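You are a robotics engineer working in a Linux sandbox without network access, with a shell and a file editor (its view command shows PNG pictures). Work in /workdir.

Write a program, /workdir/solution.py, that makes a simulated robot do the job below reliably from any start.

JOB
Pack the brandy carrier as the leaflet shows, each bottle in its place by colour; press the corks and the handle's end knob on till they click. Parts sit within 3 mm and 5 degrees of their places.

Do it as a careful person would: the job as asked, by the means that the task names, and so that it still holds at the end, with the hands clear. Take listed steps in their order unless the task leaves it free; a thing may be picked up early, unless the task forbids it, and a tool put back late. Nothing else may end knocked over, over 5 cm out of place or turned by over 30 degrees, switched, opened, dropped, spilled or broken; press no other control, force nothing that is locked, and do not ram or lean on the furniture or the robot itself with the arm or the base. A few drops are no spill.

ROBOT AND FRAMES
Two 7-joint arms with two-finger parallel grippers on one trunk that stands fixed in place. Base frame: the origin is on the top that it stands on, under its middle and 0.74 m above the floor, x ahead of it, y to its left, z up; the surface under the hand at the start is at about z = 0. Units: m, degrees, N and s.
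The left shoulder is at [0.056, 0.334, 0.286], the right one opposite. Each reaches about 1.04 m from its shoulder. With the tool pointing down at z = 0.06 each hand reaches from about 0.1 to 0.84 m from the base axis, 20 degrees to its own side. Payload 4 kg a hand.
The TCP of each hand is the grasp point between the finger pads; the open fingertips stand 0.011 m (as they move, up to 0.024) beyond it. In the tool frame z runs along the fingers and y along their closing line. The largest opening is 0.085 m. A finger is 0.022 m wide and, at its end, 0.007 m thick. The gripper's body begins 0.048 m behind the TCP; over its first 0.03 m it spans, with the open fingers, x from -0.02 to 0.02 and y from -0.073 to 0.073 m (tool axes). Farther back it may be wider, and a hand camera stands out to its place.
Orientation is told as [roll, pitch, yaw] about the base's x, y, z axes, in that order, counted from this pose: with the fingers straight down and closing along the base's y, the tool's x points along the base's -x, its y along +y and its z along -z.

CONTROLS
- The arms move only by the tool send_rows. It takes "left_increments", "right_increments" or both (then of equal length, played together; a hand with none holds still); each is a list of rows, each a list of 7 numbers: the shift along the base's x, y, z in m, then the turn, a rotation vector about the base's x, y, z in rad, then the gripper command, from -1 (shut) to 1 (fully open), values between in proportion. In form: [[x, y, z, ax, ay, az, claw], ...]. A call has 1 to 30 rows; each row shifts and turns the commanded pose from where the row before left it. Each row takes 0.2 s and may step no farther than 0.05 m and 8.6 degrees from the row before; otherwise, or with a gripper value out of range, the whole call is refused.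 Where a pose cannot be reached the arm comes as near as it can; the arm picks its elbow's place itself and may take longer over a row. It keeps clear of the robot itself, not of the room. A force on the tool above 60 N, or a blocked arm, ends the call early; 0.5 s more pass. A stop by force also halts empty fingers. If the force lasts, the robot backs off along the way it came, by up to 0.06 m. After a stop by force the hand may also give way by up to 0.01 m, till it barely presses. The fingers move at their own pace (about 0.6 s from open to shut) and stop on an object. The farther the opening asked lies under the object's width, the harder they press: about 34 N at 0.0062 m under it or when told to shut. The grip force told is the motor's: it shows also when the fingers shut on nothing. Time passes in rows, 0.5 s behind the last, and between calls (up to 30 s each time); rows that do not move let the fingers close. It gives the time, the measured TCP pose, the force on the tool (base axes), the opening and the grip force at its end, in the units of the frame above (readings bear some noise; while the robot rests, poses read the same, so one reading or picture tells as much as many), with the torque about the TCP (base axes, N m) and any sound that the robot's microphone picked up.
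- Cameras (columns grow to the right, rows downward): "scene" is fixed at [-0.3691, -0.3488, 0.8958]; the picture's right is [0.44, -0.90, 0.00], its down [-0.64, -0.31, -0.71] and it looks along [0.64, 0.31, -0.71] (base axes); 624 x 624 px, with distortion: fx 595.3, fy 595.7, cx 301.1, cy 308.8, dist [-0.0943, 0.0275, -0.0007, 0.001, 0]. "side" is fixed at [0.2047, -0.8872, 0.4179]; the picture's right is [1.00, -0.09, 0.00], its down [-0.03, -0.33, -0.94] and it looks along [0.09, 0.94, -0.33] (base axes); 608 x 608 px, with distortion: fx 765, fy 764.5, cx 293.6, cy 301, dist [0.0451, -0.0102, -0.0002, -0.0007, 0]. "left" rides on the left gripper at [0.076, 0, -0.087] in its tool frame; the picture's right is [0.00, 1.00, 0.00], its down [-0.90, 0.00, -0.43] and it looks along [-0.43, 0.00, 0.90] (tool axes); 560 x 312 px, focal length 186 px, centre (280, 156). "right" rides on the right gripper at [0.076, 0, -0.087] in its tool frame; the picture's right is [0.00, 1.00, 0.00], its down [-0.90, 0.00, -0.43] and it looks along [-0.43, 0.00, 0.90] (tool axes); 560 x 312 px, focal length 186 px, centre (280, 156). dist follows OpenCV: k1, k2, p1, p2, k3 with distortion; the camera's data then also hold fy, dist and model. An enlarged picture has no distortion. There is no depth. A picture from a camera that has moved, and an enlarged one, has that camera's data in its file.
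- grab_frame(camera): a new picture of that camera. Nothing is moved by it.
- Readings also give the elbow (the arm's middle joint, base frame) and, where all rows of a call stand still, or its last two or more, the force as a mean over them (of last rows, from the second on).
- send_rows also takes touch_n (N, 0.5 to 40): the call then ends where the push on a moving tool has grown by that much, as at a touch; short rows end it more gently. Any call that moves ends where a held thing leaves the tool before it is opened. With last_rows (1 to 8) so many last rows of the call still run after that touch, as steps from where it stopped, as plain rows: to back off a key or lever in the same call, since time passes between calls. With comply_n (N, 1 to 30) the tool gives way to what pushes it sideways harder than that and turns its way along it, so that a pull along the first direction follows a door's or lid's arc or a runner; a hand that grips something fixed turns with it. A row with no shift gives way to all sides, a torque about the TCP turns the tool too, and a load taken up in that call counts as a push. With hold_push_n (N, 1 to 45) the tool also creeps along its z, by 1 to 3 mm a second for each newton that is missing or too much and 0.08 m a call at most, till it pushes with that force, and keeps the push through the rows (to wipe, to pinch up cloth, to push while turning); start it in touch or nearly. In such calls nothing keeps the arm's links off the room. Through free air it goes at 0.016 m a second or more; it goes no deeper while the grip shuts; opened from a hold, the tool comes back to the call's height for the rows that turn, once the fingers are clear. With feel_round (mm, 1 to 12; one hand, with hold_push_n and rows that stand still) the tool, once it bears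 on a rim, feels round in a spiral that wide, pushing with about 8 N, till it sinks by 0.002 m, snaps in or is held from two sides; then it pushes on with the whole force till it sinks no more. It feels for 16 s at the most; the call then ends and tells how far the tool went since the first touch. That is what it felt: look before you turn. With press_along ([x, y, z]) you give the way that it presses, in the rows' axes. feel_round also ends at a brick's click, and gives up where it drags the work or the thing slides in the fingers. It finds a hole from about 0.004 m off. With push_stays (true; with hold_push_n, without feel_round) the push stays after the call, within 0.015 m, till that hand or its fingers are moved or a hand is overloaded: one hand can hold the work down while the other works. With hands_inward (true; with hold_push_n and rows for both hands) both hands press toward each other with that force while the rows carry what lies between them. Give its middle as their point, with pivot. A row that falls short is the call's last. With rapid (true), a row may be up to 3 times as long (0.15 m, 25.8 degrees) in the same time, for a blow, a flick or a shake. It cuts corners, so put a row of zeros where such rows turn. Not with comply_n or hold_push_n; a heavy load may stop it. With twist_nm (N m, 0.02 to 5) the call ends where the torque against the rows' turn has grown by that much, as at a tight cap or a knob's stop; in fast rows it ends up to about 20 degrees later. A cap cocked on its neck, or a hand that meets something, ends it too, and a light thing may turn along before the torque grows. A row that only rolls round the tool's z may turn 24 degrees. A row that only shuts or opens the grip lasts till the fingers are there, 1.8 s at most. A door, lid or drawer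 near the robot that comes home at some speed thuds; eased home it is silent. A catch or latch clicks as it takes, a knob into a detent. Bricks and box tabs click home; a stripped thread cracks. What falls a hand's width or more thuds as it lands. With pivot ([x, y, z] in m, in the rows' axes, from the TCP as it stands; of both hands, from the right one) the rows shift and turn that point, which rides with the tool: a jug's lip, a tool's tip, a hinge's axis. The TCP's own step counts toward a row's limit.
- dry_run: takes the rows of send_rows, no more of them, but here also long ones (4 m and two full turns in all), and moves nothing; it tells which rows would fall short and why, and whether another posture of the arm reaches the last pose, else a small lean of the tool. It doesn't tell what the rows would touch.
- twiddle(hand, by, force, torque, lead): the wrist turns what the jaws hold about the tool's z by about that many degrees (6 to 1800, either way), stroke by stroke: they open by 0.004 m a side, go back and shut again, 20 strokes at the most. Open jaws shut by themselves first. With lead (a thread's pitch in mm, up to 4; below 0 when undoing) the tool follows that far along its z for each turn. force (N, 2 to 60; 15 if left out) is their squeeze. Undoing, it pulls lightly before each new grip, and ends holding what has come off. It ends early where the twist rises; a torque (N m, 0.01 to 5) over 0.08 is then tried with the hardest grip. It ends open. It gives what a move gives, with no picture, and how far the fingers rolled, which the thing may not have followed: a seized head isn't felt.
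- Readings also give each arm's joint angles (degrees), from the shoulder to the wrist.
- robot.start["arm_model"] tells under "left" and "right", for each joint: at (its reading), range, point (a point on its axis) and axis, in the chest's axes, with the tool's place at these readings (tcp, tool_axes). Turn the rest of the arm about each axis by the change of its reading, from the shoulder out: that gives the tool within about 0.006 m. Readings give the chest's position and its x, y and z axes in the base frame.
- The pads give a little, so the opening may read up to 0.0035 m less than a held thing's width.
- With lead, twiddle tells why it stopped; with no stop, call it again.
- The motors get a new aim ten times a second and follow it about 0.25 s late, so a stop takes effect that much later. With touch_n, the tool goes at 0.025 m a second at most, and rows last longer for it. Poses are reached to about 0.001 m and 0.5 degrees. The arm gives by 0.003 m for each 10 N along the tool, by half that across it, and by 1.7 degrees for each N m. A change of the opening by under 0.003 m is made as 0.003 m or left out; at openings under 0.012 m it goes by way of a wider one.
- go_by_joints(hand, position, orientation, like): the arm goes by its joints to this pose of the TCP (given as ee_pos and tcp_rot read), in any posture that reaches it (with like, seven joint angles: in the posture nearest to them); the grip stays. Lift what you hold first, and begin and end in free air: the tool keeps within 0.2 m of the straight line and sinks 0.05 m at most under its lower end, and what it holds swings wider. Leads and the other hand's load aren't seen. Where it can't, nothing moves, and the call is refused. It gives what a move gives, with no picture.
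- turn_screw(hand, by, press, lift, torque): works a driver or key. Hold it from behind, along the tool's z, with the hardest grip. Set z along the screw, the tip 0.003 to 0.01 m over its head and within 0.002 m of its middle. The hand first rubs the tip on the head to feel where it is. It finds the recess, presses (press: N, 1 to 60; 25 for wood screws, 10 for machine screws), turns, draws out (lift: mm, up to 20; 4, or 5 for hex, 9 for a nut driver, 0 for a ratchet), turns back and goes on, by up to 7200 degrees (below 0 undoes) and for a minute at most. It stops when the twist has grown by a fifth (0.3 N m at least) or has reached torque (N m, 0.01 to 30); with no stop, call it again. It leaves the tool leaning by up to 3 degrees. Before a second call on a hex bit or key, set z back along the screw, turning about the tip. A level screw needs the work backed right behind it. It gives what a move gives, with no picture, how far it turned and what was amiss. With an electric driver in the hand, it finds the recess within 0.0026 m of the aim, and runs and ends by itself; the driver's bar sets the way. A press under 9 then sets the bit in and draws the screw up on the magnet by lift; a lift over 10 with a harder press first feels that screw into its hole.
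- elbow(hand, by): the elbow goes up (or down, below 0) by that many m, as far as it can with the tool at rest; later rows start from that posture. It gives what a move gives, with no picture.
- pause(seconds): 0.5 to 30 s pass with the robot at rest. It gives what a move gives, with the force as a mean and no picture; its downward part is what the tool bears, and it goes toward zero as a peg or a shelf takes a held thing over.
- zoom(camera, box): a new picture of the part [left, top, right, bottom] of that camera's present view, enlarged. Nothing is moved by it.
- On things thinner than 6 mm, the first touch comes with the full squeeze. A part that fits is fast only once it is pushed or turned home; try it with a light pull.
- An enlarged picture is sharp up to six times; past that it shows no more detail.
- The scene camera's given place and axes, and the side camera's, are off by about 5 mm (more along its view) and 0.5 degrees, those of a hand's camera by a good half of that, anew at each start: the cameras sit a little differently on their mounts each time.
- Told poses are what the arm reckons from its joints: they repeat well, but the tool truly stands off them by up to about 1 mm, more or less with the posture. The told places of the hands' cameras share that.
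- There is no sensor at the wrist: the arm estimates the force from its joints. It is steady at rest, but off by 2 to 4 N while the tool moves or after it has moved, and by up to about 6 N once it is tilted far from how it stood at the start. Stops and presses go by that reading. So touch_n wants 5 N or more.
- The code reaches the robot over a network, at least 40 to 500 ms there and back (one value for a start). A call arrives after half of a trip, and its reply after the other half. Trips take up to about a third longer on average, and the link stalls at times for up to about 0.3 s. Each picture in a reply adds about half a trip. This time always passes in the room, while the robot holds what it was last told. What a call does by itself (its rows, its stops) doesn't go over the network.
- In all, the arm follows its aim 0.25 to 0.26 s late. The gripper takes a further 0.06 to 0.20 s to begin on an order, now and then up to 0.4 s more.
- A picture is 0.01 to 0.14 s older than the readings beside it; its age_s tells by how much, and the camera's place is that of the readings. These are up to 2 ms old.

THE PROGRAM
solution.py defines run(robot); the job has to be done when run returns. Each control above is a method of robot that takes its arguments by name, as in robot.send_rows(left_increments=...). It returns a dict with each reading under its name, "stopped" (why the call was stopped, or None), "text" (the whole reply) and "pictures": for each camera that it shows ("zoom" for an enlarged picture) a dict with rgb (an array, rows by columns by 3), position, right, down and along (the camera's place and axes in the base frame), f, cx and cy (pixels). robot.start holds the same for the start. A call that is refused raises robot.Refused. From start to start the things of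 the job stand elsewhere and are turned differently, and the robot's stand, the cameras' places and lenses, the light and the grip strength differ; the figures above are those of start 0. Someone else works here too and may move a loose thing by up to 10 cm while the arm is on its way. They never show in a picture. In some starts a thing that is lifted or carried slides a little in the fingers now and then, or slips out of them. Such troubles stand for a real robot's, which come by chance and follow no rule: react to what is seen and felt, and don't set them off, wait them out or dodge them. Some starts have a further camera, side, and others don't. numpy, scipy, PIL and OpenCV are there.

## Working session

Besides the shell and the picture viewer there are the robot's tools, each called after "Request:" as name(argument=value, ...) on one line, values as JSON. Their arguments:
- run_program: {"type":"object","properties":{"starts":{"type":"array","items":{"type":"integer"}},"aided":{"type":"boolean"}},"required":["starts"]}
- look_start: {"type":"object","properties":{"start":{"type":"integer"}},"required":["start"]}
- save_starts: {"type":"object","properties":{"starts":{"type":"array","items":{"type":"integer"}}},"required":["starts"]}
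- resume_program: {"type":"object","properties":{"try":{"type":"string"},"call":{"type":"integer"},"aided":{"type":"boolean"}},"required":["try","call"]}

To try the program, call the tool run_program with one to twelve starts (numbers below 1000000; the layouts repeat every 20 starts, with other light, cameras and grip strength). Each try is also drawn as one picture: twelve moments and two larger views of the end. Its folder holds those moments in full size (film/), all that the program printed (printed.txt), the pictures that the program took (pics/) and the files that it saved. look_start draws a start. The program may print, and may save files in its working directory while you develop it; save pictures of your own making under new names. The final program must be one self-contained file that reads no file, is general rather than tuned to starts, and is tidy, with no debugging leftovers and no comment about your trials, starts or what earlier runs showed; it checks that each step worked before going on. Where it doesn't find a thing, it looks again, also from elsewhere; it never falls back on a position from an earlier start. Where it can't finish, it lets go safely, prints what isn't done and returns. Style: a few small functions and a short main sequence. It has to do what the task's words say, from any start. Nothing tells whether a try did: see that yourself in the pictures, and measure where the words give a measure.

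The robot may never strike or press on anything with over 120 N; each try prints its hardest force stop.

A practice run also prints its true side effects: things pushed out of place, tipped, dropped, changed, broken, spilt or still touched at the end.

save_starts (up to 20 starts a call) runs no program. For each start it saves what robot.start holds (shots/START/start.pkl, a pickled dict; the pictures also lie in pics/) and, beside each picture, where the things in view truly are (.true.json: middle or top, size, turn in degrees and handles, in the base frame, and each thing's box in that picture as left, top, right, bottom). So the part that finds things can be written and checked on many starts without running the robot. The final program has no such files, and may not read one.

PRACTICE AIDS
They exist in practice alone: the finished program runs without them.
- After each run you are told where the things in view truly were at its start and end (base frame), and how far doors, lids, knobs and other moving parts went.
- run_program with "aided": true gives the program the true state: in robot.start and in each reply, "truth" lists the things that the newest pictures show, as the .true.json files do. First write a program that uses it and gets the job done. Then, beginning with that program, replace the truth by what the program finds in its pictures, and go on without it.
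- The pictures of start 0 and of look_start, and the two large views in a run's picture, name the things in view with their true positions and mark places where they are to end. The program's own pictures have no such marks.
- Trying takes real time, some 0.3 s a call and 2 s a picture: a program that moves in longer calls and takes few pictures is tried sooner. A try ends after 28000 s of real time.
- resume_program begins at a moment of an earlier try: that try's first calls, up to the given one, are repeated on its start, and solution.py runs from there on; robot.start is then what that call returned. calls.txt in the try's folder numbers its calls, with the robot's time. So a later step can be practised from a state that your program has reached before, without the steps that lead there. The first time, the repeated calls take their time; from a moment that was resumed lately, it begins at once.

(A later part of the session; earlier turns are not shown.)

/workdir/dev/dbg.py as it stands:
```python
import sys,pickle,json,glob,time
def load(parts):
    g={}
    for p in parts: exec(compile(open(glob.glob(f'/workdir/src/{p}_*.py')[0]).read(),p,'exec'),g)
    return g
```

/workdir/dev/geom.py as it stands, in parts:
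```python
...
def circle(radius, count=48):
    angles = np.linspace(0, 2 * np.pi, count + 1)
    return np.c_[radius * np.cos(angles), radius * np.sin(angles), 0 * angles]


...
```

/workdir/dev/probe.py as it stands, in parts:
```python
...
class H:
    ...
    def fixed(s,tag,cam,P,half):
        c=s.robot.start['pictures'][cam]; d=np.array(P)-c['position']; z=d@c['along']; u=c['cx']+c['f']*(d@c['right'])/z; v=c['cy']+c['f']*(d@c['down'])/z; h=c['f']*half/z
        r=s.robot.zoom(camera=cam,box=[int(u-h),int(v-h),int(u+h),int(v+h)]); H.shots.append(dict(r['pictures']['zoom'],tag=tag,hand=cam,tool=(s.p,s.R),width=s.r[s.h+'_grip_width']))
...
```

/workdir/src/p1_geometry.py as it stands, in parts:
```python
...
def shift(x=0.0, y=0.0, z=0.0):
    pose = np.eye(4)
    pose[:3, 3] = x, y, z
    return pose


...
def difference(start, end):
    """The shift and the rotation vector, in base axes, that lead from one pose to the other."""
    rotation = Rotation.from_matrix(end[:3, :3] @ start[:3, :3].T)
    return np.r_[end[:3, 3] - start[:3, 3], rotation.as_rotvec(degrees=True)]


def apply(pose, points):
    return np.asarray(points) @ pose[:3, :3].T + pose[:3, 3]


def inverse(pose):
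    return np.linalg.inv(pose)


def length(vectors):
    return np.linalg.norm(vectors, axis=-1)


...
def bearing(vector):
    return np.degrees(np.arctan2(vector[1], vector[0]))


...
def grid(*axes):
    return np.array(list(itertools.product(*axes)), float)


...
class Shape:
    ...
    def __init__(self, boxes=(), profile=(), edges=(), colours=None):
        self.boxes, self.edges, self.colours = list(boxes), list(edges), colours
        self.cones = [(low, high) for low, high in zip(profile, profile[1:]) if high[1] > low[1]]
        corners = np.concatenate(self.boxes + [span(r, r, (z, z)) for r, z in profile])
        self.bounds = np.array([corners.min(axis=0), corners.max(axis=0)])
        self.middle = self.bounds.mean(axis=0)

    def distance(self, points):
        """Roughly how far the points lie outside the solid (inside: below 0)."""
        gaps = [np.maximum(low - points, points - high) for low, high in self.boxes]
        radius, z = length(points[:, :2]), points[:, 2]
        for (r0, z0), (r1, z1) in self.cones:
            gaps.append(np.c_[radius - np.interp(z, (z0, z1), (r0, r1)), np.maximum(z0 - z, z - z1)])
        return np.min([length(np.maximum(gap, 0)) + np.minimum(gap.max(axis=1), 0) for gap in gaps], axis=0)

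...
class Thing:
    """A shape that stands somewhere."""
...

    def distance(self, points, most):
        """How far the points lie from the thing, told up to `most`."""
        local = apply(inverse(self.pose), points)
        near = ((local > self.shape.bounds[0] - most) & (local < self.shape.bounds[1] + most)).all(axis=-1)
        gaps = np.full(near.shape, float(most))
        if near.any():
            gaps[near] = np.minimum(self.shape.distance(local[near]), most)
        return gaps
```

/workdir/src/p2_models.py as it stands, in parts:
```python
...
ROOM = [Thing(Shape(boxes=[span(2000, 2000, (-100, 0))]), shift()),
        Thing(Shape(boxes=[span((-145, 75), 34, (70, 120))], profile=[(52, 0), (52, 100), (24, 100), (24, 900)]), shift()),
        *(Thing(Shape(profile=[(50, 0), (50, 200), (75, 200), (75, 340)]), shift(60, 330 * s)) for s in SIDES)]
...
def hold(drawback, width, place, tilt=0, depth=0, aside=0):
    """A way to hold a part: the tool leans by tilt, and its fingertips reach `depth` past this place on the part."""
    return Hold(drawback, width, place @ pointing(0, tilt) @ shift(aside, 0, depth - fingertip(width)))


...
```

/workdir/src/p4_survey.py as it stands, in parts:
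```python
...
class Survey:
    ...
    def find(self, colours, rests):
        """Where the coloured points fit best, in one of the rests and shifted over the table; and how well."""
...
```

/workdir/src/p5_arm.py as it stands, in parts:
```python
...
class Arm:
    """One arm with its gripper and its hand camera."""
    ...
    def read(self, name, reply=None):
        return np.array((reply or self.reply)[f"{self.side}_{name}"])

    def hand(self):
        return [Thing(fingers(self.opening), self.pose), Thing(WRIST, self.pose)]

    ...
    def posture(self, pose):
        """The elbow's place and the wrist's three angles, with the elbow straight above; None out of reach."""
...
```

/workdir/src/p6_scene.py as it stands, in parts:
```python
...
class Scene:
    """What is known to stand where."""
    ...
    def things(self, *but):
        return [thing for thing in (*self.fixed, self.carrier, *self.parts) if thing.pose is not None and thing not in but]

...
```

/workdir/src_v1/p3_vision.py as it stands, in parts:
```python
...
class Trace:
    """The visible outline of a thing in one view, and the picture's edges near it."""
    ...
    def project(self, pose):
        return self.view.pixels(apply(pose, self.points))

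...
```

```bash
cd /workdir; cat src/p6*.py
```

```text
# ---------------------------------------------------------------- what stands where

LOGO = grid(range(-14, 15, 4), (-49.6,), range(16, 41, 4))
YAWS = [turn(z=angle) for angle in range(0, 180, 4)]


class Scene:
    """What is known to stand where."""

    def __init__(self):
        self.fixed, self.carrier = list(ROOM), Part("carrier")
        self.parts = leaflet_steps(self.carrier)
        self.rod, self.knob = self.parts[-2:]

    def things(self, *but):
        return [thing for thing in (*self.fixed, self.carrier, *self.parts) if thing.pose is not None and thing not in but]

    def place(self, part, pose):
        """Notes the part's pose, and with it that of all that is packed on it."""
        part.pose = pose
        for other in self.parts:
            if other.packed and other.base is part:
                self.place(other, other.goal())

    def refit(self, part, views, *plays, pivot=None, least=0.4):
        """Corrects the part's pose from these views, if they show it there. A later, wider play must fit clearly better."""
        fits = [fit(part, views, play, pivot, self.things(part, ROOM[0])) for play in plays]
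        pose, share = fits[np.argmax([share - 0.1 * index for index, (_, share) in enumerate(fits)])]
        if share >= least:
            self.place(part, pose)
        return share >= least

    def recognise(self, part, views):
        """Tells from close views how the part lies near its noted place; forgets that place if it is not there."""
        x, y, _ = part.middle()
        others, pivot = self.things(part, ROOM[0]), shift(x, y)
        fits = [fit(part, views, (8, 8, 6, 4, 4, 4), shift(*part.middle()), others)]
        fits += [fit(Thing(part.shape, pivot @ rest), views, (14, 14, 1, 0, 0, 12), pivot, others)
                 for tilt in part.kind.tilts for rest in resting(part.shape, tilt)]
        pose, share = max(fits, key=lambda found: found[1])
        part.pose = pose if share > 0.5 else None

    def take_stock(self, views, but=None):
        """Finds the carrier, the loose bottles and corks and whatever is lost in views from above."""
        survey, first = Survey(views), self.carrier.pose is None

        def find(name, shape, rests, least):
            pose, score = survey.find(shape.colours, rests)
            if score < least:
                raise Trouble(f"the {name} is not to be seen")
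            survey.set_aside(Thing(shape, pose))
            return pose

        for thing in self.fixed[1:]:
            survey.set_aside(thing)
        if first:
            rack = find("rack", RACK, [shift()], 0.4)
            offered = shift(-81, 72, 4), shift(-81, 122, 4), shift(0, -93.5, 26) @ ALONG_Y, shift(0, 152, 23.5) @ ALONG_Y
            for part, place in zip([*self.parts[:2], self.rod, self.knob], offered):
                part.pose = rack @ place
        for part in self.parts:
            if part.shape in (BOTTLE, CORK) and not part.packed and part is not but:
                part.pose = None
            elif part.pose is not None and not part.packed:
                survey.set_aside(part)
        pose = find("carrier", CARRIER, YAWS, 0.35)
        if first:
            leans = [turn(z=angle) @ LEAFLET_LEAN for angle in range(-60, 91, 4)]
            self.fixed += [Thing(RACK, rack @ shift(y=-3)), Thing(LEAFLET, find("leaflet", LEAFLET, leans, 0.15))]
        self.place(self.carrier, pose if first or pose[:3, 0] @ self.carrier.pose[:3, 0] > 0 else pose @ turn(z=180))
        self.refit(self.carrier, views, (8, 8, 0, 0, 0, 8), least=0.2)
        for part in self.parts:
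            if part.packed:
                survey.set_aside(part)
        for part in self.parts:
            if part.pose is None:
                part.pose = survey.find_loose(part)

    def face_logo(self, view):
        """Turns the carrier's frame so that -y is the side with the logo, if the view tells which that is."""
        masks = colour_masks(view.rgb)
        for near, far in itertools.permutations(HALF_TURNS):
            points = apply(self.carrier.pose @ near, LOGO)
            if view.shows(points, self.things() + view.hand).mean() > 0.8:
                purple, wood = (sample(masks[colour].astype(np.float32), view.pixels(points)[None]).mean()
                                for colour in ("purple", "wood"))
                if purple > 0.2 or wood > 0.85:
                    self.carrier.pose = self.carrier.pose @ (near if purple > 0.2 else far)
                    return True
        return False


# ---------------------------------------------------------------- planning grips and ways

RELEASE_BY = 10     # how much wider than a part the fingers stand to leave it

Move = namedtuple("Move", "cost arm hold spin goal", defaults=[None] * 4)


def room(cloud, poses, things, most):
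    """How much room the cloud of points has from each of the things at these poses, told up to `most`."""
    points = np.concatenate([apply(pose, cloud[0]) for pose in poses])
    margins = np.tile(cloud[1], len(poses))
    return np.array([min((thing.distance(points, most + margins.max()) - margins).min(), most) for thing in things])


def easiest(arm, choices, opening, things):
    """Of lists of poses, each left upward from its last, the one with the least strain, crowding and hindered sight;
    as its cost and its index."""
    best, cloud = (np.inf, None), hand_points(round(opening))
    for strain, index in sorted((max(map(arm.strain, poses)), index) for index, poses in enumerate(choices)):
        if strain >= best[0]:
            break
        *_, last = poses = choices[index]
        gaps = room(cloud, poses + raised(last, 15, 35, 65, 110), things, 12)
        sight = np.linspace(apply(last, CAMERA[:3, 3]), apply(last, [12, 0, 0]), 30)
        cost = (strain + 3 * np.sum((1 - gaps / 12) ** 2) + 6 * np.sum(np.maximum(1 - gaps / 4, 0))
                + 3 * any(thing.distance(sight, 3).min() < 3 for thing in things))
        if gaps.min() > 0.5 and cost < best[0]:
            best = cost, index
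    return best


def route(arm, start, end, things, part=None, hold=None):
    """Poses that lead the hand and its load up, across and down, at the lowest height that clears the things."""
    points, margins = hand_points(round(arm.opening if part is None else hold.width))
    if part is not None:
        points = np.r_[points, apply(inverse(hold.pose), part.shape.skin(10))]
    cloud = points, np.r_[margins, np.zeros(len(points) - len(margins))]
    least = max(min(start[2, 3], end[2, 3]), 210 if part is None else min(end[2, 3], 310))
    for height, detour in itertools.product(np.arange(least, 460, 20), (None, 300, 420, 540)):
        poses = arm.arc(start, end, height, detour)
        if all(map(arm.posture, poses)) and room(cloud, poses, things, 15).min() >= 14:
            return [poses[0], *poses, poses[-1], end]
    return None


class Planner:
    """Chooses the arm, the hold and the place for the next move of a part."""

    def __init__(self, scene, arms, part):
        self.scene, self.arms, self.part, self.things = scene, arms, part, scene.things(part)

    def reaches(self, places, arms, slack):
        """For each arm and hold that can have the part at these places: the cost, the part's spin, and the places."""
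        kind, found = self.part.kind, {}
        for arm, (number, hold) in itertools.product(arms, enumerate(kind.holds)):
            choices = [[place @ spin @ hold.pose for place in places] for spin in kind.spins]
            cost, index = easiest(arm, choices, hold.width + slack, self.things)
            if index is not None:
                found[arm, number] = cost + hold.drawback / 2, kind.spins[index], places
        return found

    def standing(self, pose):
        return self.reaches(raised(pose, 180, 45, 0), self.arms, self.part.kind.slack)

    def link(self, picks, puts):
        """The cheapest move that joins one of the picks to one of the puts."""
        for key in sorted((key for key in picks if key in puts), key=lambda key: picks[key][0] + puts[key][0]):
            arm, hold = key[0], self.part.kind.holds[key[1]]
            (cost, turned, starts), (more, spin, ends) = picks[key], puts[key]
            pick, put = starts[-1] @ turned @ hold.pose, ends[0] @ spin @ hold.pose
            if route(arm, arm.rest, pick, self.things) and route(arm, pick, put, self.things, self.part, hold):
                return Move(cost + more, arm, hold._replace(pose=turned @ hold.pose), spin @ inverse(turned), ends[-1])
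        return Move(np.inf)

    def free_places(self):
        """Poses in which the part could rest for a while, on free spots that both arms reach."""
        spots = grid(range(240, 621, 40), range(-280, 321, 40), (10,))
        gaps = np.min([thing.distance(spots, 130) for thing in self.things[1:]], axis=0)
        costs = 6 * (1 - gaps / 130) ** 2 + length((spots - (400, 0, 10)) / 250) ** 2
        for _ in range(3):
            x, y, _ = spot = spots[costs.argmin()]
            costs[length(spots - spot) < 120] = np.inf
            for tilt in self.part.kind.tilts:
                if tilt == 0 or abs(tilt - 90) < 5:
                    yield from (shift(x, y, 3) @ rest for rest in resting(self.part.shape, tilt, 45))

    def move_to(self, goal, arms):
        """The move to the goal; or first to a free place, where no one hold suits both ends."""
        kind = self.part.kind
        picks = self.standing(self.part.pose)
        puts = self.reaches([goal @ place for place in (kind.above, *itertools.chain(*kind.legs), shift())], arms, RELEASE_BY)
        best = self.link(picks, puts)
        least = sum(min((end[0] for end in ends.values()), default=np.inf) for ends in (picks, puts))
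        for place in self.free_places():
            if best.cost <= least + 6:
                break
            there = self.standing(place)
            first = self.link(picks, there)
            cost = first.cost + min(self.link(there, puts).cost, least + 40)
            if cost < best.cost:
                best = first._replace(cost=cost)
        if best.cost == np.inf:
            raise Trouble(f"there is no room to move the {self.part.name}")
        return best

    def working_spot(self):
        """A free place for the carrier, its logo toward the robot, where both hands reach the handle's ends."""
        carrier, skin = self.scene.carrier, CARRIER.skin(15)

        def drawback(pose):
            gaps = np.array([thing.distance(apply(pose, skin), 110).min() for thing in self.things[1:]])
            strain = max(min(max(arm.strain(pose @ part.seat @ place @ spin @ hold.pose) for place in (part.kind.above, shift()))
                             for hold in part.kind.holds[:3] for spin in HALF_TURNS)
                         for arm, part in zip(self.arms, (self.scene.knob, self.scene.rod))) if gaps.min() > 12 else np.inf
            return (strain + np.sum((1 - gaps / 110) ** 3) + length((pose[:2, 3] - (350, 70)) / (150, 300)) ** 2
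                    + length((pose - carrier.pose)[:2, 3]) / 300)

        return min((shift(x, y) @ turn(z=-90) for x, y in grid(range(240, 561, 20), range(-160, 321, 20))), key=drawback)
```

```bash
cd /workdir; cat src/p7*.py; cat dev/hooks.py dev/plan_test.py dev/layout.py dev/surv.py dev/fits.py
```

```text
# ---------------------------------------------------------------- the steps

LOOKOUTS = [(260, 490, 40, 10), (360, 280, 0, 15), (340, 50, -125, 15), (480, 60, -10, 5)]   # left hand: x, y, heading, tilt
FINGERS_BOX = [150, 167, 410, 312]
SHUT_TIPS = grid(np.linspace(-11, 11, 12), (0,), fingertip(0) - np.linspace(0, 16, 9))
TOUCH, PRESS = 7, 36    # N
TRIES = 7


class Job:
    def __init__(self, robot):
        self.robot, self.arms, self.scene = robot, [Arm(robot, "left"), Arm(robot, "right")], Scene()
        self.rounds = 0     # how often it has looked round

    # ---- getting about

    def travel(self, arm, end):
        """Takes the hand over all that is in the way to this pose."""
        other, change = self.arms[arm is self.arms[0]], difference(arm.pose, end)
        near = length(change[:2]) < 15 and length(change[3:]) < 8
        poses = [end] if near else route(arm, arm.pose, end, self.scene.things(arm.part) + other.hand(), arm.part, arm.hold)
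        if poses is None:
            raise Trouble(f"the {arm.side} hand has no clear way")
        arm.move(poses)

    def park(self, but=None):
        for arm in self.arms[::-1]:
            if arm is not but and length(arm.pose[:3, 3] - arm.rest[:3, 3]) > 10:
                self.travel(arm, arm.rest)
                arm.raise_elbow()

    def lookouts(self, arm):
        """Takes the hand to one lookout over the table after the other; each round they lie a little elsewhere."""
        self.park(but=arm)
        aside = (0, 1, -1)[self.rounds % 3]
        for x, y, heading, tilt in LOOKOUTS:
            self.travel(arm, shift(x + 25 * aside, y * arm.sign, 380) @ pointing((heading + 15 * aside) * arm.sign, tilt))
            yield

    def vantages(self, choices):
        """Takes each hand in turn to the easiest of these lists of poses, the better hand first."""
        options = [(*easiest(arm, choices, 85, self.scene.things()), arm) for arm in self.arms]
        for _, index, arm in sorted((option for option in options if option[1] is not None), key=lambda option: option[0]):
            self.park(but=arm)
            self.travel(arm, choices[index][0])
            yield arm, choices[index]

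    # ---- looking

    def get_ready(self, _):
        """Raises the arms, finds how the cameras sit on them, and looks round."""
        for arm in self.arms:
            arm.unwind()
        for arm in self.arms:
            views = []
            for _ in self.lookouts(arm):
                views.append(arm.view(FINGERS_BOX))
                if len(views) > 1 and arm.calibrate(views) > 0.7:
                    break
        self.look_round()

    def look_round(self, but=None):
        views = [arm.view() for arm in self.arms[::-1] for _ in self.lookouts(arm)]
        self.rounds += 1
        self.scene.take_stock(views, but)

    def find_front(self, carrier):
        """Looks at a long side of the carrier to tell its front from its back."""
        eyes = [carrier.pose @ half @ shift(0, -230, 400) for half in HALF_TURNS]
        choices = [[eye @ pointing(heading, 12) @ shift(*-CAMERA[:3, 3])] for eye in eyes for heading in range(-210, 31, 30)]
        for arm, _ in self.vantages(choices):
            view = arm.look_at(carrier)
            if self.scene.refit(carrier, [view], (5, 5, 1, 0, 0, 3)) and self.scene.face_logo(view):
                return
        raise Trouble("the carrier's logo is not to be seen")

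    def examine(self, part):
        """Looks closely, from two sides, where a loose part is thought to be."""
        size = max(length(part.shape.bounds[1] - part.shape.bounds[0]) / 2, 30)
        region, eye = Thing(Shape(boxes=[span(size, size, 20)]), shift(*part.middle())), shift(*part.middle() + (0, 0, 110))
        choices = [[eye @ pointing(heading, tilt) @ shift(0, 40 * side, -size) for side in SIDES]
                   for heading in range(0, 360, 30) for tilt in (-25, -10, 5, 20)]
        for arm, poses in self.vantages(choices):
            views = []
            for pose in poses:
                arm.move([pose])
                views.append(arm.look_at(region))
            return self.scene.recognise(part, views)

    def sight_carrier(self, views):
        if not self.scene.refit(self.scene.carrier, views, (2, 2, 1, 0, 0, 1), (8, 8, 1, 0, 0, 4), least=0.35):
            raise Trouble("the carrier is not where it was")

    def check(self, part):
        """Looks from just above whether the part sits in its place."""
        arm, tool = part.handler
        self.travel(arm, *raised(part.goal() @ tool, 45))
        views = [arm.look_at(self.scene.carrier), arm.look_at(part)]
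        self.sight_carrier(views)
        arm.lift -= self.scene.carrier.pose[2, 3] / 2
        if not self.scene.refit(part, views, (2, 2, 2, 2, 2, 2), pivot=shift(*part.middle()), least=0.5):
            part.packed = part.clicked
            raise Trouble(f"the {part.name} does not sit in its place")

    # ---- taking and leaving

    def take(self, arm, part, hold):
        """Looks at the part from just above, and grips it."""
        self.park(but=arm)
        arm.grip(hold.width + part.kind.slack)
        arm.raise_elbow()
        for _ in range(3):
            hover, = raised(part.pose @ hold.pose, 45)
            self.travel(arm, hover)
            if not self.scene.refit(part, [arm.look_at(part)], (9, 9, 1, 0, 0, 3), pivot=shift(*part.middle()), least=0.55):
                raise Trouble(f"the {part.name} is not where it was")
            if length((part.pose @ hold.pose - hover)[:2, 3]) < 6:
                break
        arm.follow(raised(part.pose @ hold.pose, 45, 45, 0), step=5, touch_n=TOUCH)
        off = difference(shift(), inverse(arm.pose) @ part.pose @ hold.pose)
        if length(off[:3]) > 3.5:
            raise Trouble(f"the fingers do not get round the {part.name}")
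        arm.grip(0)
        part.home, arm.part, arm.hold = part.pose, part, hold
        arm.grasp = nudge(off * (1, 0, 1, 0, 1, 0)) @ inverse(hold.pose)    # the fingers centre what they close on
        if not arm.grips():
            raise Trouble(f"the fingers missed the {part.name}")

    def release(self, arm):
        arm.part = None
        arm.grip(arm.opening + RELEASE_BY)
        arm.follow(raised(arm.pose, 45), step=15)

    def set_down(self, arm, goal):
        part, end = arm.part, goal @ inverse(arm.grasp)
        self.travel(arm, *raised(end, 30))
        arm.follow(raised(end, -10), step=2, touch_n=TOUCH)
        self.release(arm)
        part.pose = goal if goal is part.home else shift(z=-apply(goal, part.shape.skin(3))[:, 2].min()) @ goal

    def set_up_carrier(self, carrier):
        """Stands the carrier where both hands reach its posts, with its logo toward the robot."""
        planner = Planner(self.scene, self.arms, carrier)
        move = planner.move_to(planner.working_spot(), self.arms)
        self.take(move.arm, carrier, move.hold)
        self.set_down(move.arm, move.goal)
        self.sight_carrier([move.arm.look_at(carrier)])

    def fetch(self, part):
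        """Takes the part in a hold that suits its seat, setting it down and taking it anew where that needs it."""
        arms = {self.scene.rod: self.arms[1:], self.scene.knob: self.arms[:1]}.get(part, self.arms)
        for _ in range(3):
            if part.pose is None:
                raise Trouble(f"the {part.name} is not to be seen")
            move = Planner(self.scene, self.arms, part).move_to(part.goal(), arms)
            self.take(move.arm, part, move.hold)
            if np.allclose(move.goal, part.goal()):
                return move.arm, move.spin
            self.set_down(move.arm, move.goal @ move.spin)
        raise Trouble(f"no hold suits the {part.name}")

    # ---- putting together

    def aim(self, arm, part, place):
        """Brings the part to this place on its base, by pictures of both."""
        scene = self.scene
        for _ in range(4):
            views = [arm.look_at(scene.carrier), arm.look_at(part)]
            self.sight_carrier(views)
            if part.base is not scene.carrier:
                scene.refit(part.base, views, (1, 1, 0.3, 0, 0, 0))
            if not scene.refit(part, views, (0.5, 0.4, 0.5, 0.4, 0.5, 0.4), (6, 0.4, 6, 0.4, 8, 0.4), pivot=arm.pose):
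                raise Trouble(f"the {part.name} has slipped")
            arm.grasp = inverse(arm.pose) @ part.pose
            miss = length(apply(part.pose - part.base.pose @ place, part.shape.bounds)).max()
            arm.move([part.base.pose @ place @ inverse(arm.grasp)], step=10)
            if miss < 4:
                return
        raise Trouble(f"the {part.name} keeps moving")

    def advance(self, arm, part, leg, spin, beyond):
        """Aims the part and takes it along one leg of its way in; where it sticks, tries again a little aside."""
        for aside in (0, 0), (1.5, 0), (-1.5, 0), (0, 1.5), (0, -1.5):
            start, *places = (part.seat @ shift(*aside) @ place @ spin for place in leg)
            arm.move([part.base.pose @ start @ inverse(arm.grasp)], step=5, touch_n=TOUCH)
            self.aim(arm, part, start)
            way = [part.base.pose @ place @ inverse(arm.grasp) for place in places]
            arm.follow([*way[:-1], shift(*beyond * part.way_in()) @ way[-1]], step=2.5, touch_n=TOUCH)
            if not arm.grips():
                raise Trouble(f"the {part.name} has left the fingers")
            if (way[-1] - arm.pose)[:3, 3] @ part.way_in() < (7 if part.kind.clicks else 4):
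                return
        raise Trouble(f"the {part.name} does not go in")

    def insert(self, arm, part, spin):
        """Carries the part over the carrier and puts it in its seat; on trouble it comes back out the same way."""
        def tool(place):
            return part.goal() @ place @ spin @ inverse(arm.grasp)

        kind = part.kind
        self.travel(arm, tool(kind.above))
        self.aim(arm, part, part.seat @ kind.above @ spin)
        if part is self.scene.knob:
            self.poise(self.scene.rod)
        arm.heard = ""
        try:
            for leg in kind.legs:
                self.advance(arm, part, leg, spin, kind.beyond if leg is kind.legs[-1] else 0)
        except Trouble:
            if arm.grips():
                arm.follow([tool(kind.legs[0][0]), tool(kind.above)], step=5)
            raise
        part.packed, part.clicked, part.handler = True, "snap" in arm.heard, (arm, inverse(part.goal()) @ tool(shift()))
        self.release(arm)

    def poise(self, part):
        """Checks the part, and sets the shut fingers that put it in against its back."""
        self.check(part)
        (arm, tool), way = part.handler, part.way_in()
        arm.grip(0)
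        tool = part.goal() @ tool
        tips, ends = apply(tool, SHUT_TIPS), apply(part.goal(), part.shape.bounds * (0, 0, 1))
        tool = shift(*ends[np.argmin(ends @ way)] - tips[tips @ way > np.max(tips @ way) - 1.5].mean(axis=0)) @ tool
        arm.move(raised(shift(*-9 * way) @ tool, 30, 0), step=5, touch_n=TOUCH)
        arm.follow([shift(*-way) @ tool], step=2, touch_n=TOUCH)
        return arm

    def press(self, part):
        """Presses the part on till it clicks; for the knob the other hand backs the rod."""
        backer = self.poise(self.scene.rod) if part is self.scene.knob else None
        arm, way = self.poise(part), part.way_in()
        arm.follow([shift(*16 * way) @ arm.pose], step=1 if backer else 2, against=backer, touch_n=PRESS)
        arm.follow([shift(*-12 * way) @ arm.pose], step=5, against=backer)
        part.clicked = "snap" in arm.heard
        if not part.clicked:
            raise Trouble(f"the {part.name} has not clicked")

    def pack(self, part):
        if not part.packed:
            arm, spin = self.fetch(part)
            self.insert(arm, part, spin)
        if not part.done():
            self.press(part)
        self.check(part)

    # ---- when something goes wrong

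    def let_go(self):
        """Puts back what a hand still holds, and takes both hands away."""
        for arm in sorted(self.arms, key=lambda arm: arm.part is not None):
            arm.follow([arm.pose])
            part = arm.part
            if part is None or arm.grips():
                arm.mishaps.append(arm.pose)
            if arm.grips():
                self.set_down(arm, part.home)
            elif part is not None:
                places = [part.home, part.goal()] if part.base else [part.home]
                arm.part, part.pose = None, min(places, key=lambda place: length((place - arm.pose)[:2, 3]))
            arm.grip(arm.opening + RELEASE_BY)
            arm.unwind()

    def recover(self, part):
        """Empties the hands and finds out anew where everything is."""
        self.let_go()
        loose = part.base is not None and not part.packed
        if loose and part.pose is not None:
            self.examine(part)
        lost = part.pose is None
        self.look_round(but=part)
        if loose and lost and part.pose is not None:
            self.examine(part)

    def persist(self, step, part):
        """Does the step for the part; after trouble it looks again and tries again."""
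        for arm in self.arms:
            arm.mishaps.clear()
        for attempt in range(TRIES):
            try:
                if attempt:
                    self.recover(part)
                return step(part)
            except (Trouble, self.robot.Refused) as trouble:
                print(f"Trouble: {trouble}")
        raise Trouble(f"gave up on the {part.name}")


def run(robot):
    job = Job(robot)
    carrier, parts = job.scene.carrier, job.scene.parts
    try:
        for step in job.get_ready, job.find_front, job.set_up_carrier:
            job.persist(step, carrier)
        for part in parts:
            job.persist(job.pack, part)
    except Trouble as trouble:
        print(f"Stopping: {trouble}. Not done:", ", ".join(part.name for part in parts if not part.done()))
    job.let_go()


# ================================================================ dev hooks
import time as _time, pickle as _pickle, os as _os
np.set_printoptions(precision=2, suppress=True, linewidth=220)
_N = [0, 0]
def _log(*a):
    with open("log.txt", "a") as f: print(*a, file=f)
def _p(pose):
    return f"{pose[:3,3].round(1)} h{bearing(pose[:2,1])+90:.1f} t{bearing([-pose[2,2],pose[2,0]]):.1f}"
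_follow = Arm.follow
def _f(self, poses, step=35, **o):
    why = _follow(self, poses, step, **o); r = self.reply
    extra = [l for l in r["text"].splitlines() if not l.startswith(("left_", "right_", "time", "chest", "left joints", "right joints", "head", "stopped in"))]
    if _N[1] == 0: _N[1] = 1; _log(list(r), r["text"])
    if why: why = why[:16] + why[why.find("):") + 1:][:40]
    post = self.posture(self.pose)
    _log(f"  {r['time']:.1f} {self.side[0]} n{len(poses)} { {k: v for k, v in o.items() if k != 'against'} or ''} -> {_p(self.pose)} err{difference(poses[-1], self.pose).round(1)} F{self.read('force').round(0)} w{self.opening:.1f} g{self.read('grip_force'):.0f} e{length(post[0]-1000*self.read('elbow')) if post else -1:.0f}", why or "", " | ".join(extra)[:260])
    return r["stopped"] if why and r["stopped"] else why
Arm.follow = _f
_refit = Scene.refit
_fit = fit
def fit(thing, views, play, pivot=None, others=(), tolerance=0.2):
    t = _time.process_time(); pose, share = _fit(thing, views, play, pivot, others, tolerance)
    _N[0] += 1; name = getattr(thing, "name", "hand")
    pv = thing.pose if pivot is None else pivot
    d = inverse(pv) @ pose @ inverse(thing.pose) @ pv
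    _log(f"  fit{_N[0]} {name} share {share:.2f} d{difference(shift(), d)} at {pose[:3,3]} yaw {bearing(pose[:,0]):.1f} cpu {_time.process_time()-t:.1f}")
    if len(views) <= 2:
        ims = []
        for v in views:
            im = cv2.resize(v.rgb, None, fx=2, fy=2, interpolation=cv2.INTER_CUBIC)
            tr = Trace(v, Thing(thing.shape, pose), others)
            for x, y in (tr.project(pose) + 0.5) * 2 - 0.5: cv2.circle(im, (int(x * 16), int(y * 16)), 14, (0, 255, 255), -1, cv2.LINE_AA, 4)
            ims.append(im)
        cv2.imwrite(f"fit{_N[0]:03d}.jpg", np.vstack(ims)[..., ::-1])
    _pickle.dump(dict(name=name, start=thing.pose, pose=pose, share=share, play=play, pivot=pivot,
        others=[(getattr(o, "name", None), o.pose) for o in others if hasattr(o, "name")],
        views=[(cv2.imencode(".png", v.rgb)[1], v.pose, v.focal, v.centre, [(h.shape.boxes[0][0][1], h.pose) for h in v.hand[:1]]) for v in views]), open(f"fit{_N[0]:03d}.pkl", "wb"))
    return pose, share
def _wrapm(cls, name):
    f = getattr(cls, name)
    def g(self, *a, **k):
        t = _time.process_time()
        _log(f"{name}", *[getattr(x, "name", getattr(x, "side", "")) for x in a])
        try: r = f(self, *a, **k)
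        except Trouble as e:
            _log(f"TROUBLE in {name}: {e}"); raise
        if name == "plan": _log(f"  plan {r[0].side} pick {_p(a[0].pose @ r[1])} put {_p(a[1] @ r[2] @ r[1])} cpu {_time.process_time()-t:.1f}")
        if name == "take_stock": _log("  stock", [(p.name, p.pose[:2, 3].round().tolist()) for p in self.things() if hasattr(p, "name")])
        return r
    setattr(cls, name, g)
for _n in ("get_ready", "look_round", "find_front", "plan", "take", "release", "set_up_carrier", "insert", "pack", "push_home", "let_go", "set_down"):
    if hasattr(Job, _n): _wrapm(Job, _n)
_wrapm(Scene, "take_stock")

_look = Job.look_round
def _lr(self):
    ts = Scene.take_stock
    def save(scene, views):
        _N[1] += 1
        _pickle.dump(dict(views=[(cv2.imencode(".png", v.rgb)[1], v.pose, v.focal, v.centre, [(h.shape.boxes[0][0][1], h.pose) for h in v.hand[:1]]) for v in views],
                          parts=[(p.name, p.pose, p.packed) for p in [scene.carrier] + scene.parts], fixed=[t.pose for t in scene.fixed[4:]]), open(f"survey{_N[1]:02d}.pkl", "wb"))
        return ts(scene, views)
    Scene.take_stock = save
    try: return _look(self)
    finally: Scene.take_stock = ts
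Job.look_round = _lr

_re = Arm.raise_elbow
def _r(self):
    t = self.reply["time"]; _re(self)
    if self.reply["time"] != t:
        post = self.posture(self.pose); _log(f"  {self.reply['time']:.1f} elbow {self.side} -> e{length(post[0]-1000*self.read('elbow')) if post else -1:.0f} {_p(self.pose)}", self.reply["text"].splitlines()[0][:100], self.reply["stopped"])
Arm.raise_elbow = _r
import sys; sys.path.insert(0,'/workdir/dev')
from layout import *
def P(pose): return f"{pose[:3,3].round()} h{bearing(pose[:2,1])+90:.0f} t{bearing([-pose[2,2],pose[2,0]]):.0f}"
LEAF=pickle.load(open('/workdir/tmp/leaf.pkl','rb'))
def do(j,part,verbose=True):
    sc=j.scene
    for k in range(3):
        t=time.time(); pl=Planner(sc,j.arms,part); goal=pl.working_spot() if part is sc.carrier else part.goal()
        try: m=pl.move_to(goal,{sc.rod:j.arms[1:],sc.knob:j.arms[:1]}.get(part,j.arms))
        except Trouble as e: print('  FAIL',e); break
        final=np.allclose(m.goal,goal)
        if verbose or not final or m.cost>12 or k: print(f"  {part.name[:6]+part.name[-5:]:11} {m.arm.side[0]} {P(part.pose@m.hold.pose)} -> {P(m.goal@m.spin@m.hold.pose)} c{m.cost:.1f} {time.time()-t:.1f}s", '' if final else 'VIA')
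        if final: break
        part.pose=shift(z=-3)@m.goal@m.spin
    else: print('  FAIL loops')
    part.pose=goal; part.packed=part is not sc.carrier
if __name__=='__main__':
  for s in map(int,sys.argv[2:]):
    j=job_from_truth(s,LEAF.get(s)); print('start',s); t0=time.time()
    for part in [j.scene.carrier]+j.scene.parts: do(j,part,sys.argv[1]=='v')
    print(f'  total {time.time()-t0:.0f}s')
import sys; sys.P=['p1','p2','p3','p4','p5','p6','p7']
sys.path.insert(0,'/workdir/dev')
from surv import *
NAMES=dict(cherry='red',walnut='black',fig='blue',plum='purple',quince='yellow',sage='green')
class R: start={f"{s}_{k}":v for s in ('left','right') for k,v in dict(grip_width=.085,ee_pos=[0,0,0],tcp_rot=[0,0,0]).items()}
def job_from_truth(s,leaflet=None):
    j=Job(R); sc=j.scene; T=truth(s)
    for a in j.arms: a.pose=a.rest
    xy=lambda t: shift(1000*t['centre'][0],1000*t['centre'][1])
    rack=xy([t for t in T if 'rod' in t['name']][0]); sc.fixed.append(Thing(RACK,rack))
    for part,place in zip(sc.parts[:2]+sc.parts[-2:],(shift(-81,75,4),shift(-81,125,4),shift(0,-90.5,26)@ALONG_Y,shift(0,155,23.5)@ALONG_Y)): part.pose=rack@place
    t=[t for t in T if 'carrier' in t['name']][0]; sc.carrier.pose=xy(t)@turn(z=t['yaw'])
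    for t in T:
        n=t['name'].split()[0]
        if n in NAMES: [p for p in sc.parts if p.name==NAMES[n]+' bottle'][0].pose=xy(t)
    corks=[t for t in T if t['name']=='cork']
    for p,t in zip(sc.parts[8:14],corks): p.pose=xy(t)
    if leaflet is not None: sc.fixed.append(Thing(LEAFLET,leaflet))
    return j
def draw(j,extra=()):
    im=np.full((400,600,3),255,np.uint8)
    px=lambda p: np.c_[350-p[:,1]/2,350-p[:,0]/2].astype(np.int32)
    for th in j.scene.things(ROOM[0]):
        for x,y in px(apply(th.pose,th.shape.skin(5))):
            if 0<=x<600 and 0<=y<400: im[y,x]=(0,0,200) if th.shape is CORK else (0,130,0) if th.shape is BOTTLE else (90,90,90)
    for pose in extra: cv2.polylines(im,[px(apply(pose,rectangle(74,49.4,0)))],True,(255,0,0))
    return im
if __name__=='__main__':
    ims=[]
    for s in map(int,sys.argv[1:]):
        j=job_from_truth(s); im=draw(j,[Planner(j.scene,j.arms,j.scene.carrier).working_spot()])[30:,50:560].copy(); cv2.putText(im,str(s),(5,20),0,.7,(0,0,0),2); ims.append(im)
    while len(ims)%4: ims.append(ims[0]*0)
    cv2.imwrite('/workdir/tmp/m.png',np.vstack([np.hstack(ims[i:i+4]) for i in range(0,len(ims),4)]))
import sys; sys.path.insert(0,'/workdir/dev')
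from dbg import *
globals().update(load(sys.P if hasattr(sys,'P') else ['p1','p2','p3']))
np.set_printoptions(precision=2,suppress=True,linewidth=200)
from PIL import Image
def truth(s):
    T={}
    for f in glob.glob(f'/workdir/shots/{s%20}/pics/*.true.json'):
        for t in json.load(open(f))['things']: T[t['name'],tuple(t['centre'])]=t
    return list(T.values())
def views(s):
    out=[]
    for a in pickle.load(open(glob.glob(f'/workdir/runs/*_start{s}/survey.pkl')[-1],'rb')):
        for rgb,p,o in a['shots']: out.append(View(dict(rgb=rgb,f=186.2,cx=280,cy=156),p@a['camera'],[Thing(fingers(o),p),Thing(WRIST,p)]))
    return out
import sys; sys.P=getattr(sys,'P',['p1','p2','p3','p4','p5','p6','p7'])
sys.path.insert(0,'/workdir/dev')
from surv import *
def mkviews(vs):
    out=[]
    for png,pose,f,c,hand in vs:
        h=[]
        for y0,hp in hand:
            h=[Thing(fingers(2*(-y0-7)),hp),Thing(WRIST,hp)]
        out.append(View(dict(rgb=cv2.imdecode(png,1),f=f,cx=c[0]+.5,cy=c[1]+.5),pose,h))
    return out
def loadfit(run,n):
    d=pickle.load(open(f'/workdir/runs/{run}/fit{n:03d}.pkl','rb')); d['views']=mkviews(d['views']); return d
def overlay(views,thing,others=(),k=2):
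    ims=[]
    for v in views:
        im=cv2.resize(v.rgb,None,fx=k,fy=k,interpolation=cv2.INTER_CUBIC); tr=Trace(v,thing,others)
        for x,y in (tr.project(thing.pose)+.5)*k-.5: cv2.circle(im,(int(x*16),int(y*16)),14,(0,255,255),-1,cv2.LINE_AA,4)
        ims.append(im[...,::-1])
    return ims
```

```bash
cd /workdir; cat > dev/hooks.py <<'EOF'


# ================================================================ dev hooks
import time as _time, pickle as _pickle, os as _os
np.set_printoptions(precision=2, suppress=True, linewidth=220)
_N = [0, 0]
def _log(*a):
    with open("log.txt", "a") as f: print(*a, file=f)
def _p(pose):
    return f"{pose[:3,3].round(1)} h{bearing(pose[:2,1])+90:.1f} t{bearing([-pose[2,2],pose[2,0]]):.1f}"
def _pv(views):
    return [(cv2.imencode(".png", v.rgb)[1], v.pose, v.focal, v.centre, [(h.shape.boxes[0][0][1], h.pose) for h in v.hand[:1]]) for v in views]
_follow = Arm.follow
def _f(self, poses, step=35, **o):
    why = _follow(self, poses, step, **o); r = self.reply
    extra = [l for l in r["text"].splitlines() if not l.startswith(("left_", "right_", "time", "chest", "left joints", "right joints", "head", "stopped in"))]
    short = why[:16] + why[why.find("):") + 1:][:40] if why else ""
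    post = self.posture(self.pose); ag = o.get("against")
    _log(f"  {r['time']:.1f} {self.side[0]} n{len(poses)} { {k: v for k, v in o.items() if k != 'against'} or ''} -> {_p(self.pose)} err{difference(poses[-1], self.pose).round(1)} F{self.read('force').round(0)} w{self.opening:.1f} g{self.read('grip_force'):.0f} e{length(post[0]-1000*self.read('elbow')) if post else -1:.0f}",
         f"AG {_p(ag.pose)} F{ag.read('force').round(0)}" if ag else "", short, " | ".join(extra)[:260])
    return why
Arm.follow = _f
_fit = fit
_QUIET = [False]
def _show(thing, views, pose, others, n):
    ims = []
    for v in views:
        im = cv2.resize(v.rgb, None, fx=2, fy=2, interpolation=cv2.INTER_CUBIC)
        tr = Trace(v, Thing(thing.shape, pose), others)
        for x, y in (tr.project(pose) + 0.5) * 2 - 0.5: cv2.circle(im, (int(x * 16), int(y * 16)), 14, (0, 255, 255), -1, cv2.LINE_AA, 4)
        ims.append(im)
    cv2.imwrite(f"fit{n:03d}.jpg", np.vstack(ims)[..., ::-1])
def _dump(name, thing, start, pose, share, play, pivot, others, views):
    _pickle.dump(dict(name=name, start=start, pose=pose, share=share, play=play, pivot=pivot,
        others=[(getattr(o, "name", None), o.pose) for o in others if hasattr(o, "name")], views=_pv(views)), open(f"fit{_N[0]:03d}.pkl", "wb"))
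def fit(thing, views, play, pivot=None, others=(), tolerance=0.2):
    t = _time.process_time(); pose, share = _fit(thing, views, play, pivot, others, tolerance)
    if _QUIET[0]:
        _QUIET.append((pose, share)); return pose, share
    pv = thing.pose if pivot is None else pivot
    d = inverse(pv) @ pose @ inverse(thing.pose) @ pv
    _N[0] += 1; name = getattr(thing, "name", "hand")
    _log(f"  fit{_N[0]} {name} share {share:.2f} d{difference(shift(), d)} at {pose[:3,3]} yaw {bearing(pose[:,0]):.1f} cpu {_time.process_time()-t:.1f}")
    return pose, share
_refit = Scene.refit
def _rf(self, part, views, *plays, pivot=None, least=0.4):
    start = part.pose; others = [Thing(o.shape, o.pose) for o in self.things(part, ROOM[0])]
    for a, b in zip(others, self.things(part, ROOM[0])):
        if hasattr(b, "name"): a.name = b.name
    ok = _refit(self, part, views, *plays, pivot=pivot, least=least)
    if len(views) <= 2: _show(part, views, part.pose, others, _N[0])
    _dump(part.name, part, start, part.pose, ok, plays, pivot, others, views)
    return ok
Scene.refit = _rf
_recognise = Scene.recognise
def _rc(self, part, views):
    start = part.pose; _QUIET[:] = [True]; t = _time.process_time()
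    _recognise(self, part, views)
    fits = sorted(_QUIET[1:], key=lambda f: -f[1]); _QUIET[:] = [False]; _N[0] += 1
    _log(f"  fit{_N[0]} recognise {part.name}", [(round(s, 2), round(np.degrees(np.arccos(np.clip(p[2, 2], -1, 1)))), round(bearing(p[:, 2])), p[:3, 3].round().tolist()) for p, s in fits[:4]], f"cpu {_time.process_time()-t:.0f}")
    _show(part, views, fits[0][0], self.things(part, ROOM[0]), _N[0])
    _dump(part.name, part, start, fits[0][0], fits[0][1], None, None, self.things(part, ROOM[0]), views)
Scene.recognise = _rc
def _wrapm(cls, name):
    f = getattr(cls, name)
    def g(self, *a, **k):
        t = _time.process_time()
        _log(f"{name}", *[getattr(x, "name", getattr(x, "side", "")) for x in a])
        if name == "take_stock":
            _N[1] += 1
            _pickle.dump(dict(views=_pv(a[0]), parts=[(p.name, p.pose, p.packed) for p in [self.carrier] + self.parts], fixed=[t.pose for t in self.fixed[4:]]), open(f"survey{_N[1]:02d}.pkl", "wb"))
        if name == "move_to":
            _N[1] += 1; sc = self.scene
            _pickle.dump(dict(part=self.part.name, goal=a[0], parts=[(p.name, p.pose, p.packed) for p in [sc.carrier] + sc.parts], fixed=[t.pose for t in sc.fixed[4:]], mishaps=[x.mishaps for x in self.arms]), open(f"plan{_N[1]:02d}.pkl", "wb"))
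        try: r = f(self, *a, **k)
        except Trouble as e:
            _log(f"TROUBLE in {name}: {e}"); raise
        if name == "move_to": _log(f"  plan{_N[1]} {r.arm.side} pick {_p(self.part.pose @ r.hold.pose)} put {_p(r.goal @ r.spin @ r.hold.pose)} c{r.cost:.1f} cpu {_time.process_time()-t:.1f}")
        if name == "take_stock": _log(f"  stock{_N[1]}", [(p.name, p.pose[:2, 3].round().tolist(), round(np.degrees(np.arccos(np.clip(p.pose[2, 2], -1, 1))))) for p in self.things() if hasattr(p, "name")])
        return r
    setattr(cls, name, g)
for _n in ("get_ready", "look_round", "find_front", "examine", "check", "take", "release", "set_up_carrier", "insert", "advance", "poise", "press", "pack", "let_go", "set_down", "recover", "fetch"):
    if hasattr(Job, _n): _wrapm(Job, _n)
_wrapm(Scene, "take_stock"); _wrapm(Planner, "move_to"); _wrapm(Arm, "unwind")
_re = Arm.raise_elbow
def _r(self):
    t = self.reply["time"]; _re(self)
    if self.reply["time"] != t:
        post = self.posture(self.pose); _log(f"  {self.reply['time']:.1f} elbow {self.side} -> e{length(post[0]-1000*self.read('elbow')) if post else -1:.0f} {_p(self.pose)}", self.reply["text"].splitlines()[0][:100], self.reply["stopped"])
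Arm.raise_elbow = _r
EOF
export OMP_NUM_THREADS=1 OPENBLAS_NUM_THREADS=1
cat dev/dbg.py; python3 -m cProfile -o tmp/prof.out dev/plan_test.py v 6; python3 -c "
import pstats; p=pstats.Stats('tmp/prof.out'); p.sort_stats('cumtime').print_stats(25)" | tail -35
```

```text
import sys,pickle,json,glob,time
def load(parts):
    g={}
    for p in parts: exec(compile(open(glob.glob(f'/workdir/src/{p}_*.py')[0]).read(),p,'exec'),g)
    return g
start 6
  carrierrier l [204. -27. 166.] h191 t0 -> [460. 170. 166.] h0 t0 c0.4 5.6s 
  left c card l [ 296. -225.   60.] h0 t8 -> [436. 122.  64.] h0 t8 c4.2 1.0s 
  right  card l [ 296. -175.   60.] h0 t8 -> [436.  78.  64.] h0 t8 c3.5 1.2s 
  red boottle l [341. 205. 122.] h-30 t0 -> [482. 145. 130.] h-60 t0 c0.4 5.3s 
  black ottle l [343. -18. 122.] h-45 t0 -> [482. 100. 130.] h-45 t0 c0.1 5.1s 
  blue bottle l [259. 245. 124.] h-30 t-10 -> [484.  57. 132.] h60 t-10 c0.8 7.0s 
  purpleottle l [335. 346. 124.] h0 t-10 -> [436. 143. 132.] h240 t-10 c0.8 6.7s 
  yellowottle r [135. 255.  67.] h-30 t-45 -> [602. -89.  70.] h-75 t-45 c12.3 188.5s VIA
  yellowottle r [598. -81. 124.] h30 t10 -> [436.  98. 132.] h45 t10 c0.4 6.1s 
  green ottle r [184. 170. 122.] h75 t0 -> [438.  55. 130.] h120 t0 c1.7 8.7s 
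  red bo cork l [ 124. -188.   38.] h0 t0 -> [482. 145. 151.] h-60 t0 c2.3 12.6s 
  black  cork l [ 57. -70.  38.] h-75 t-20 -> [482.  93. 152.] h-90 t-20 c2.0 11.8s 
  blue b cork r [ 93. 123.  38.] h90 t0 -> [482.  55. 151.] h60 t0 c1.6 8.3s 
  purple cork l [444. -69.  38.] h0 t10 -> [435. 143. 152.] h45 t10 c1.2 8.6s 
  yellow cork l [288.  73.  38.] h-45 t0 -> [438. 100. 151.] h-45 t0 c1.3 9.0s 
  green  cork r [ 310. -315.   38.] h0 t-10 -> [435.  57. 152.] h135 t-10 c2.0 9.2s 
  handlee rod r [ 401. -394.   41.] h270 t-30 -> [460.   2. 167.] h270 t-30 c3.1 0.3s 
  end kn knob l [ 401. -132.   44.] h270 t-0 -> [460. 188. 172.] h270 t0 c7.4 0.5s 
  total 295s
Fri Dec 25 22:45:24 2026    tmp/prof.out

         56663734 function calls (56249793 primitive calls) in 296.322 seconds

   Ordered by: cumulative time
   List reduced from 2571 to 25 due to restriction <25>

   ncalls  tottime  percall  cumtime  percall filename:lineno(function)
    528/1    0.006    0.000  296.347  296.347 {built-in method builtins.exec}
        1    0.000    0.000  296.347  296.347 dev/plan_test.py:1(<module>)
       17    0.001    0.000  295.429   17.378 dev/plan_test.py:5(do)
       18    0.001    0.000  293.251   16.292 p6:181(move_to)
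     6321    4.954    0.001  244.575    0.039 p6:102(room)
   226789   64.726    0.000  239.055    0.001 p1:162(distance)
       72    0.004    0.000  185.065    2.570 p6:159(link)
      132    0.795    0.006  185.057    1.402 p6:126(route)
       63    0.431    0.007  108.041    1.715 p6:146(reaches)
     1586    0.237    0.000  107.610    0.068 p6:109(easiest)
  1680992  103.494    0.000  103.494    0.000 {method 'reduce' of 'numpy.ufunc' objects}
   226789    0.303    0.000   89.340    0.000 {method 'all' of 'numpy.ndarray' objects}
   638061   60.339    0.000   60.668    0.000 p1:47(apply)
   130666    3.970    0.000   31.342    0.000 p5:44(posture)
       45    0.001    0.000   22.858    0.508 p6:156(standing)
    29161    3.839    0.000   20.319    0.001 p1:119(distance)
     9119    0.100    0.000   19.805    0.002 {built-in method builtins.all}
39493/37861    0.073    0.000   13.098    0.000 {built-in method builtins.max}
   121816    0.576    0.000   12.989    0.000 p5:60(strain)
1083884/690350    0.531    0.000   12.945    0.000 {built-in method builtins.sorted}
    37830    0.035    0.000   12.600    0.000 p6:113(<genexpr>)
   602572    0.702    0.000    9.202    0.000 p1:55(length)
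```

```bash
cd /workdir; python3 - <<'EOF'
import re
s=open('src/p1_geometry.py').read()
old=s[s.index("    def distance(self, points, most):\n        \"\"\"How far the points lie from the thing"):]
new='''    def distance(self, points, most):
        """How far the points lie from the thing, told up to `most`."""
        corners = apply(self.pose, self.shape.corners)
        gaps = np.full(points.shape[:-1], float(most))
        near = np.flatnonzero(gaps.size and cv2.inRange(points.reshape(1, -1, 3), corners.min(axis=0) - most, corners.max(axis=0) + most))
        if len(near):
            gaps.flat[near] = np.minimum(self.shape.distance(apply(inverse(self.pose), points.reshape(-1, 3)[near])), most)
        return gaps
'''
s=s.replace(old,new)
s=s.replace("""        self.middle = self.bounds.mean(axis=0)
""","""        self.middle, self.corners = self.bounds.mean(axis=0), grid(*self.bounds.T)
""")
open('src/p1_geometry.py','w').write(s)
EOF
export OMP_NUM_THREADS=1 OPENBLAS_NUM_THREADS=1
python3 -m cProfile -o tmp/prof.out dev/plan_test.py q 6; python3 -c "
import pstats; p=pstats.Stats('tmp/prof.out'); p.sort_stats('cumtime').print_stats(18)" | tail -22 | cut -c1-150
```

```text
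start 6
  yellowottle r [135. 255.  67.] h-30 t-45 -> [602. -89.  70.] h-75 t-45 c12.3 49.7s VIA
  yellowottle r [598. -81. 124.] h30 t10 -> [436.  98. 132.] h45 t10 c0.4 2.9s 
  total 94s

   ncalls  tottime  percall  cumtime  percall filename:lineno(function)
    528/1    0.005    0.000   94.266   94.266 {built-in method builtins.exec}
        1    0.000    0.000   94.266   94.266 dev/plan_test.py:1(<module>)
       17    0.001    0.000   93.557    5.503 dev/plan_test.py:5(do)
       18    0.001    0.000   91.867    5.104 p6:181(move_to)
     6321    2.548    0.000   48.493    0.008 p6:102(room)
       72    0.004    0.000   46.340    0.644 p6:159(link)
      132    0.123    0.001   46.334    0.351 p6:126(route)
       63    0.381    0.006   45.394    0.721 p6:146(reaches)
   226789    2.366    0.000   45.208    0.000 p1:162(distance)
     1586    0.183    0.000   45.013    0.028 p6:109(easiest)
   130666    3.670    0.000   29.051    0.000 p5:44(posture)
    29164    3.410    0.000   18.494    0.001 p1:119(distance)
     9119    0.089    0.000   18.315    0.002 {built-in method builtins.all}
   226789   15.894    0.000   15.894    0.000 {inRange}
  1680958   13.757    0.000   13.757    0.000 {method 'reduce' of 'numpy.ufunc' objects}
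39397/37765    0.069    0.000   12.170    0.000 {built-in method builtins.max}
1083884/690350    0.491    0.000   12.074    0.000 {built-in method builtins.sorted}
```

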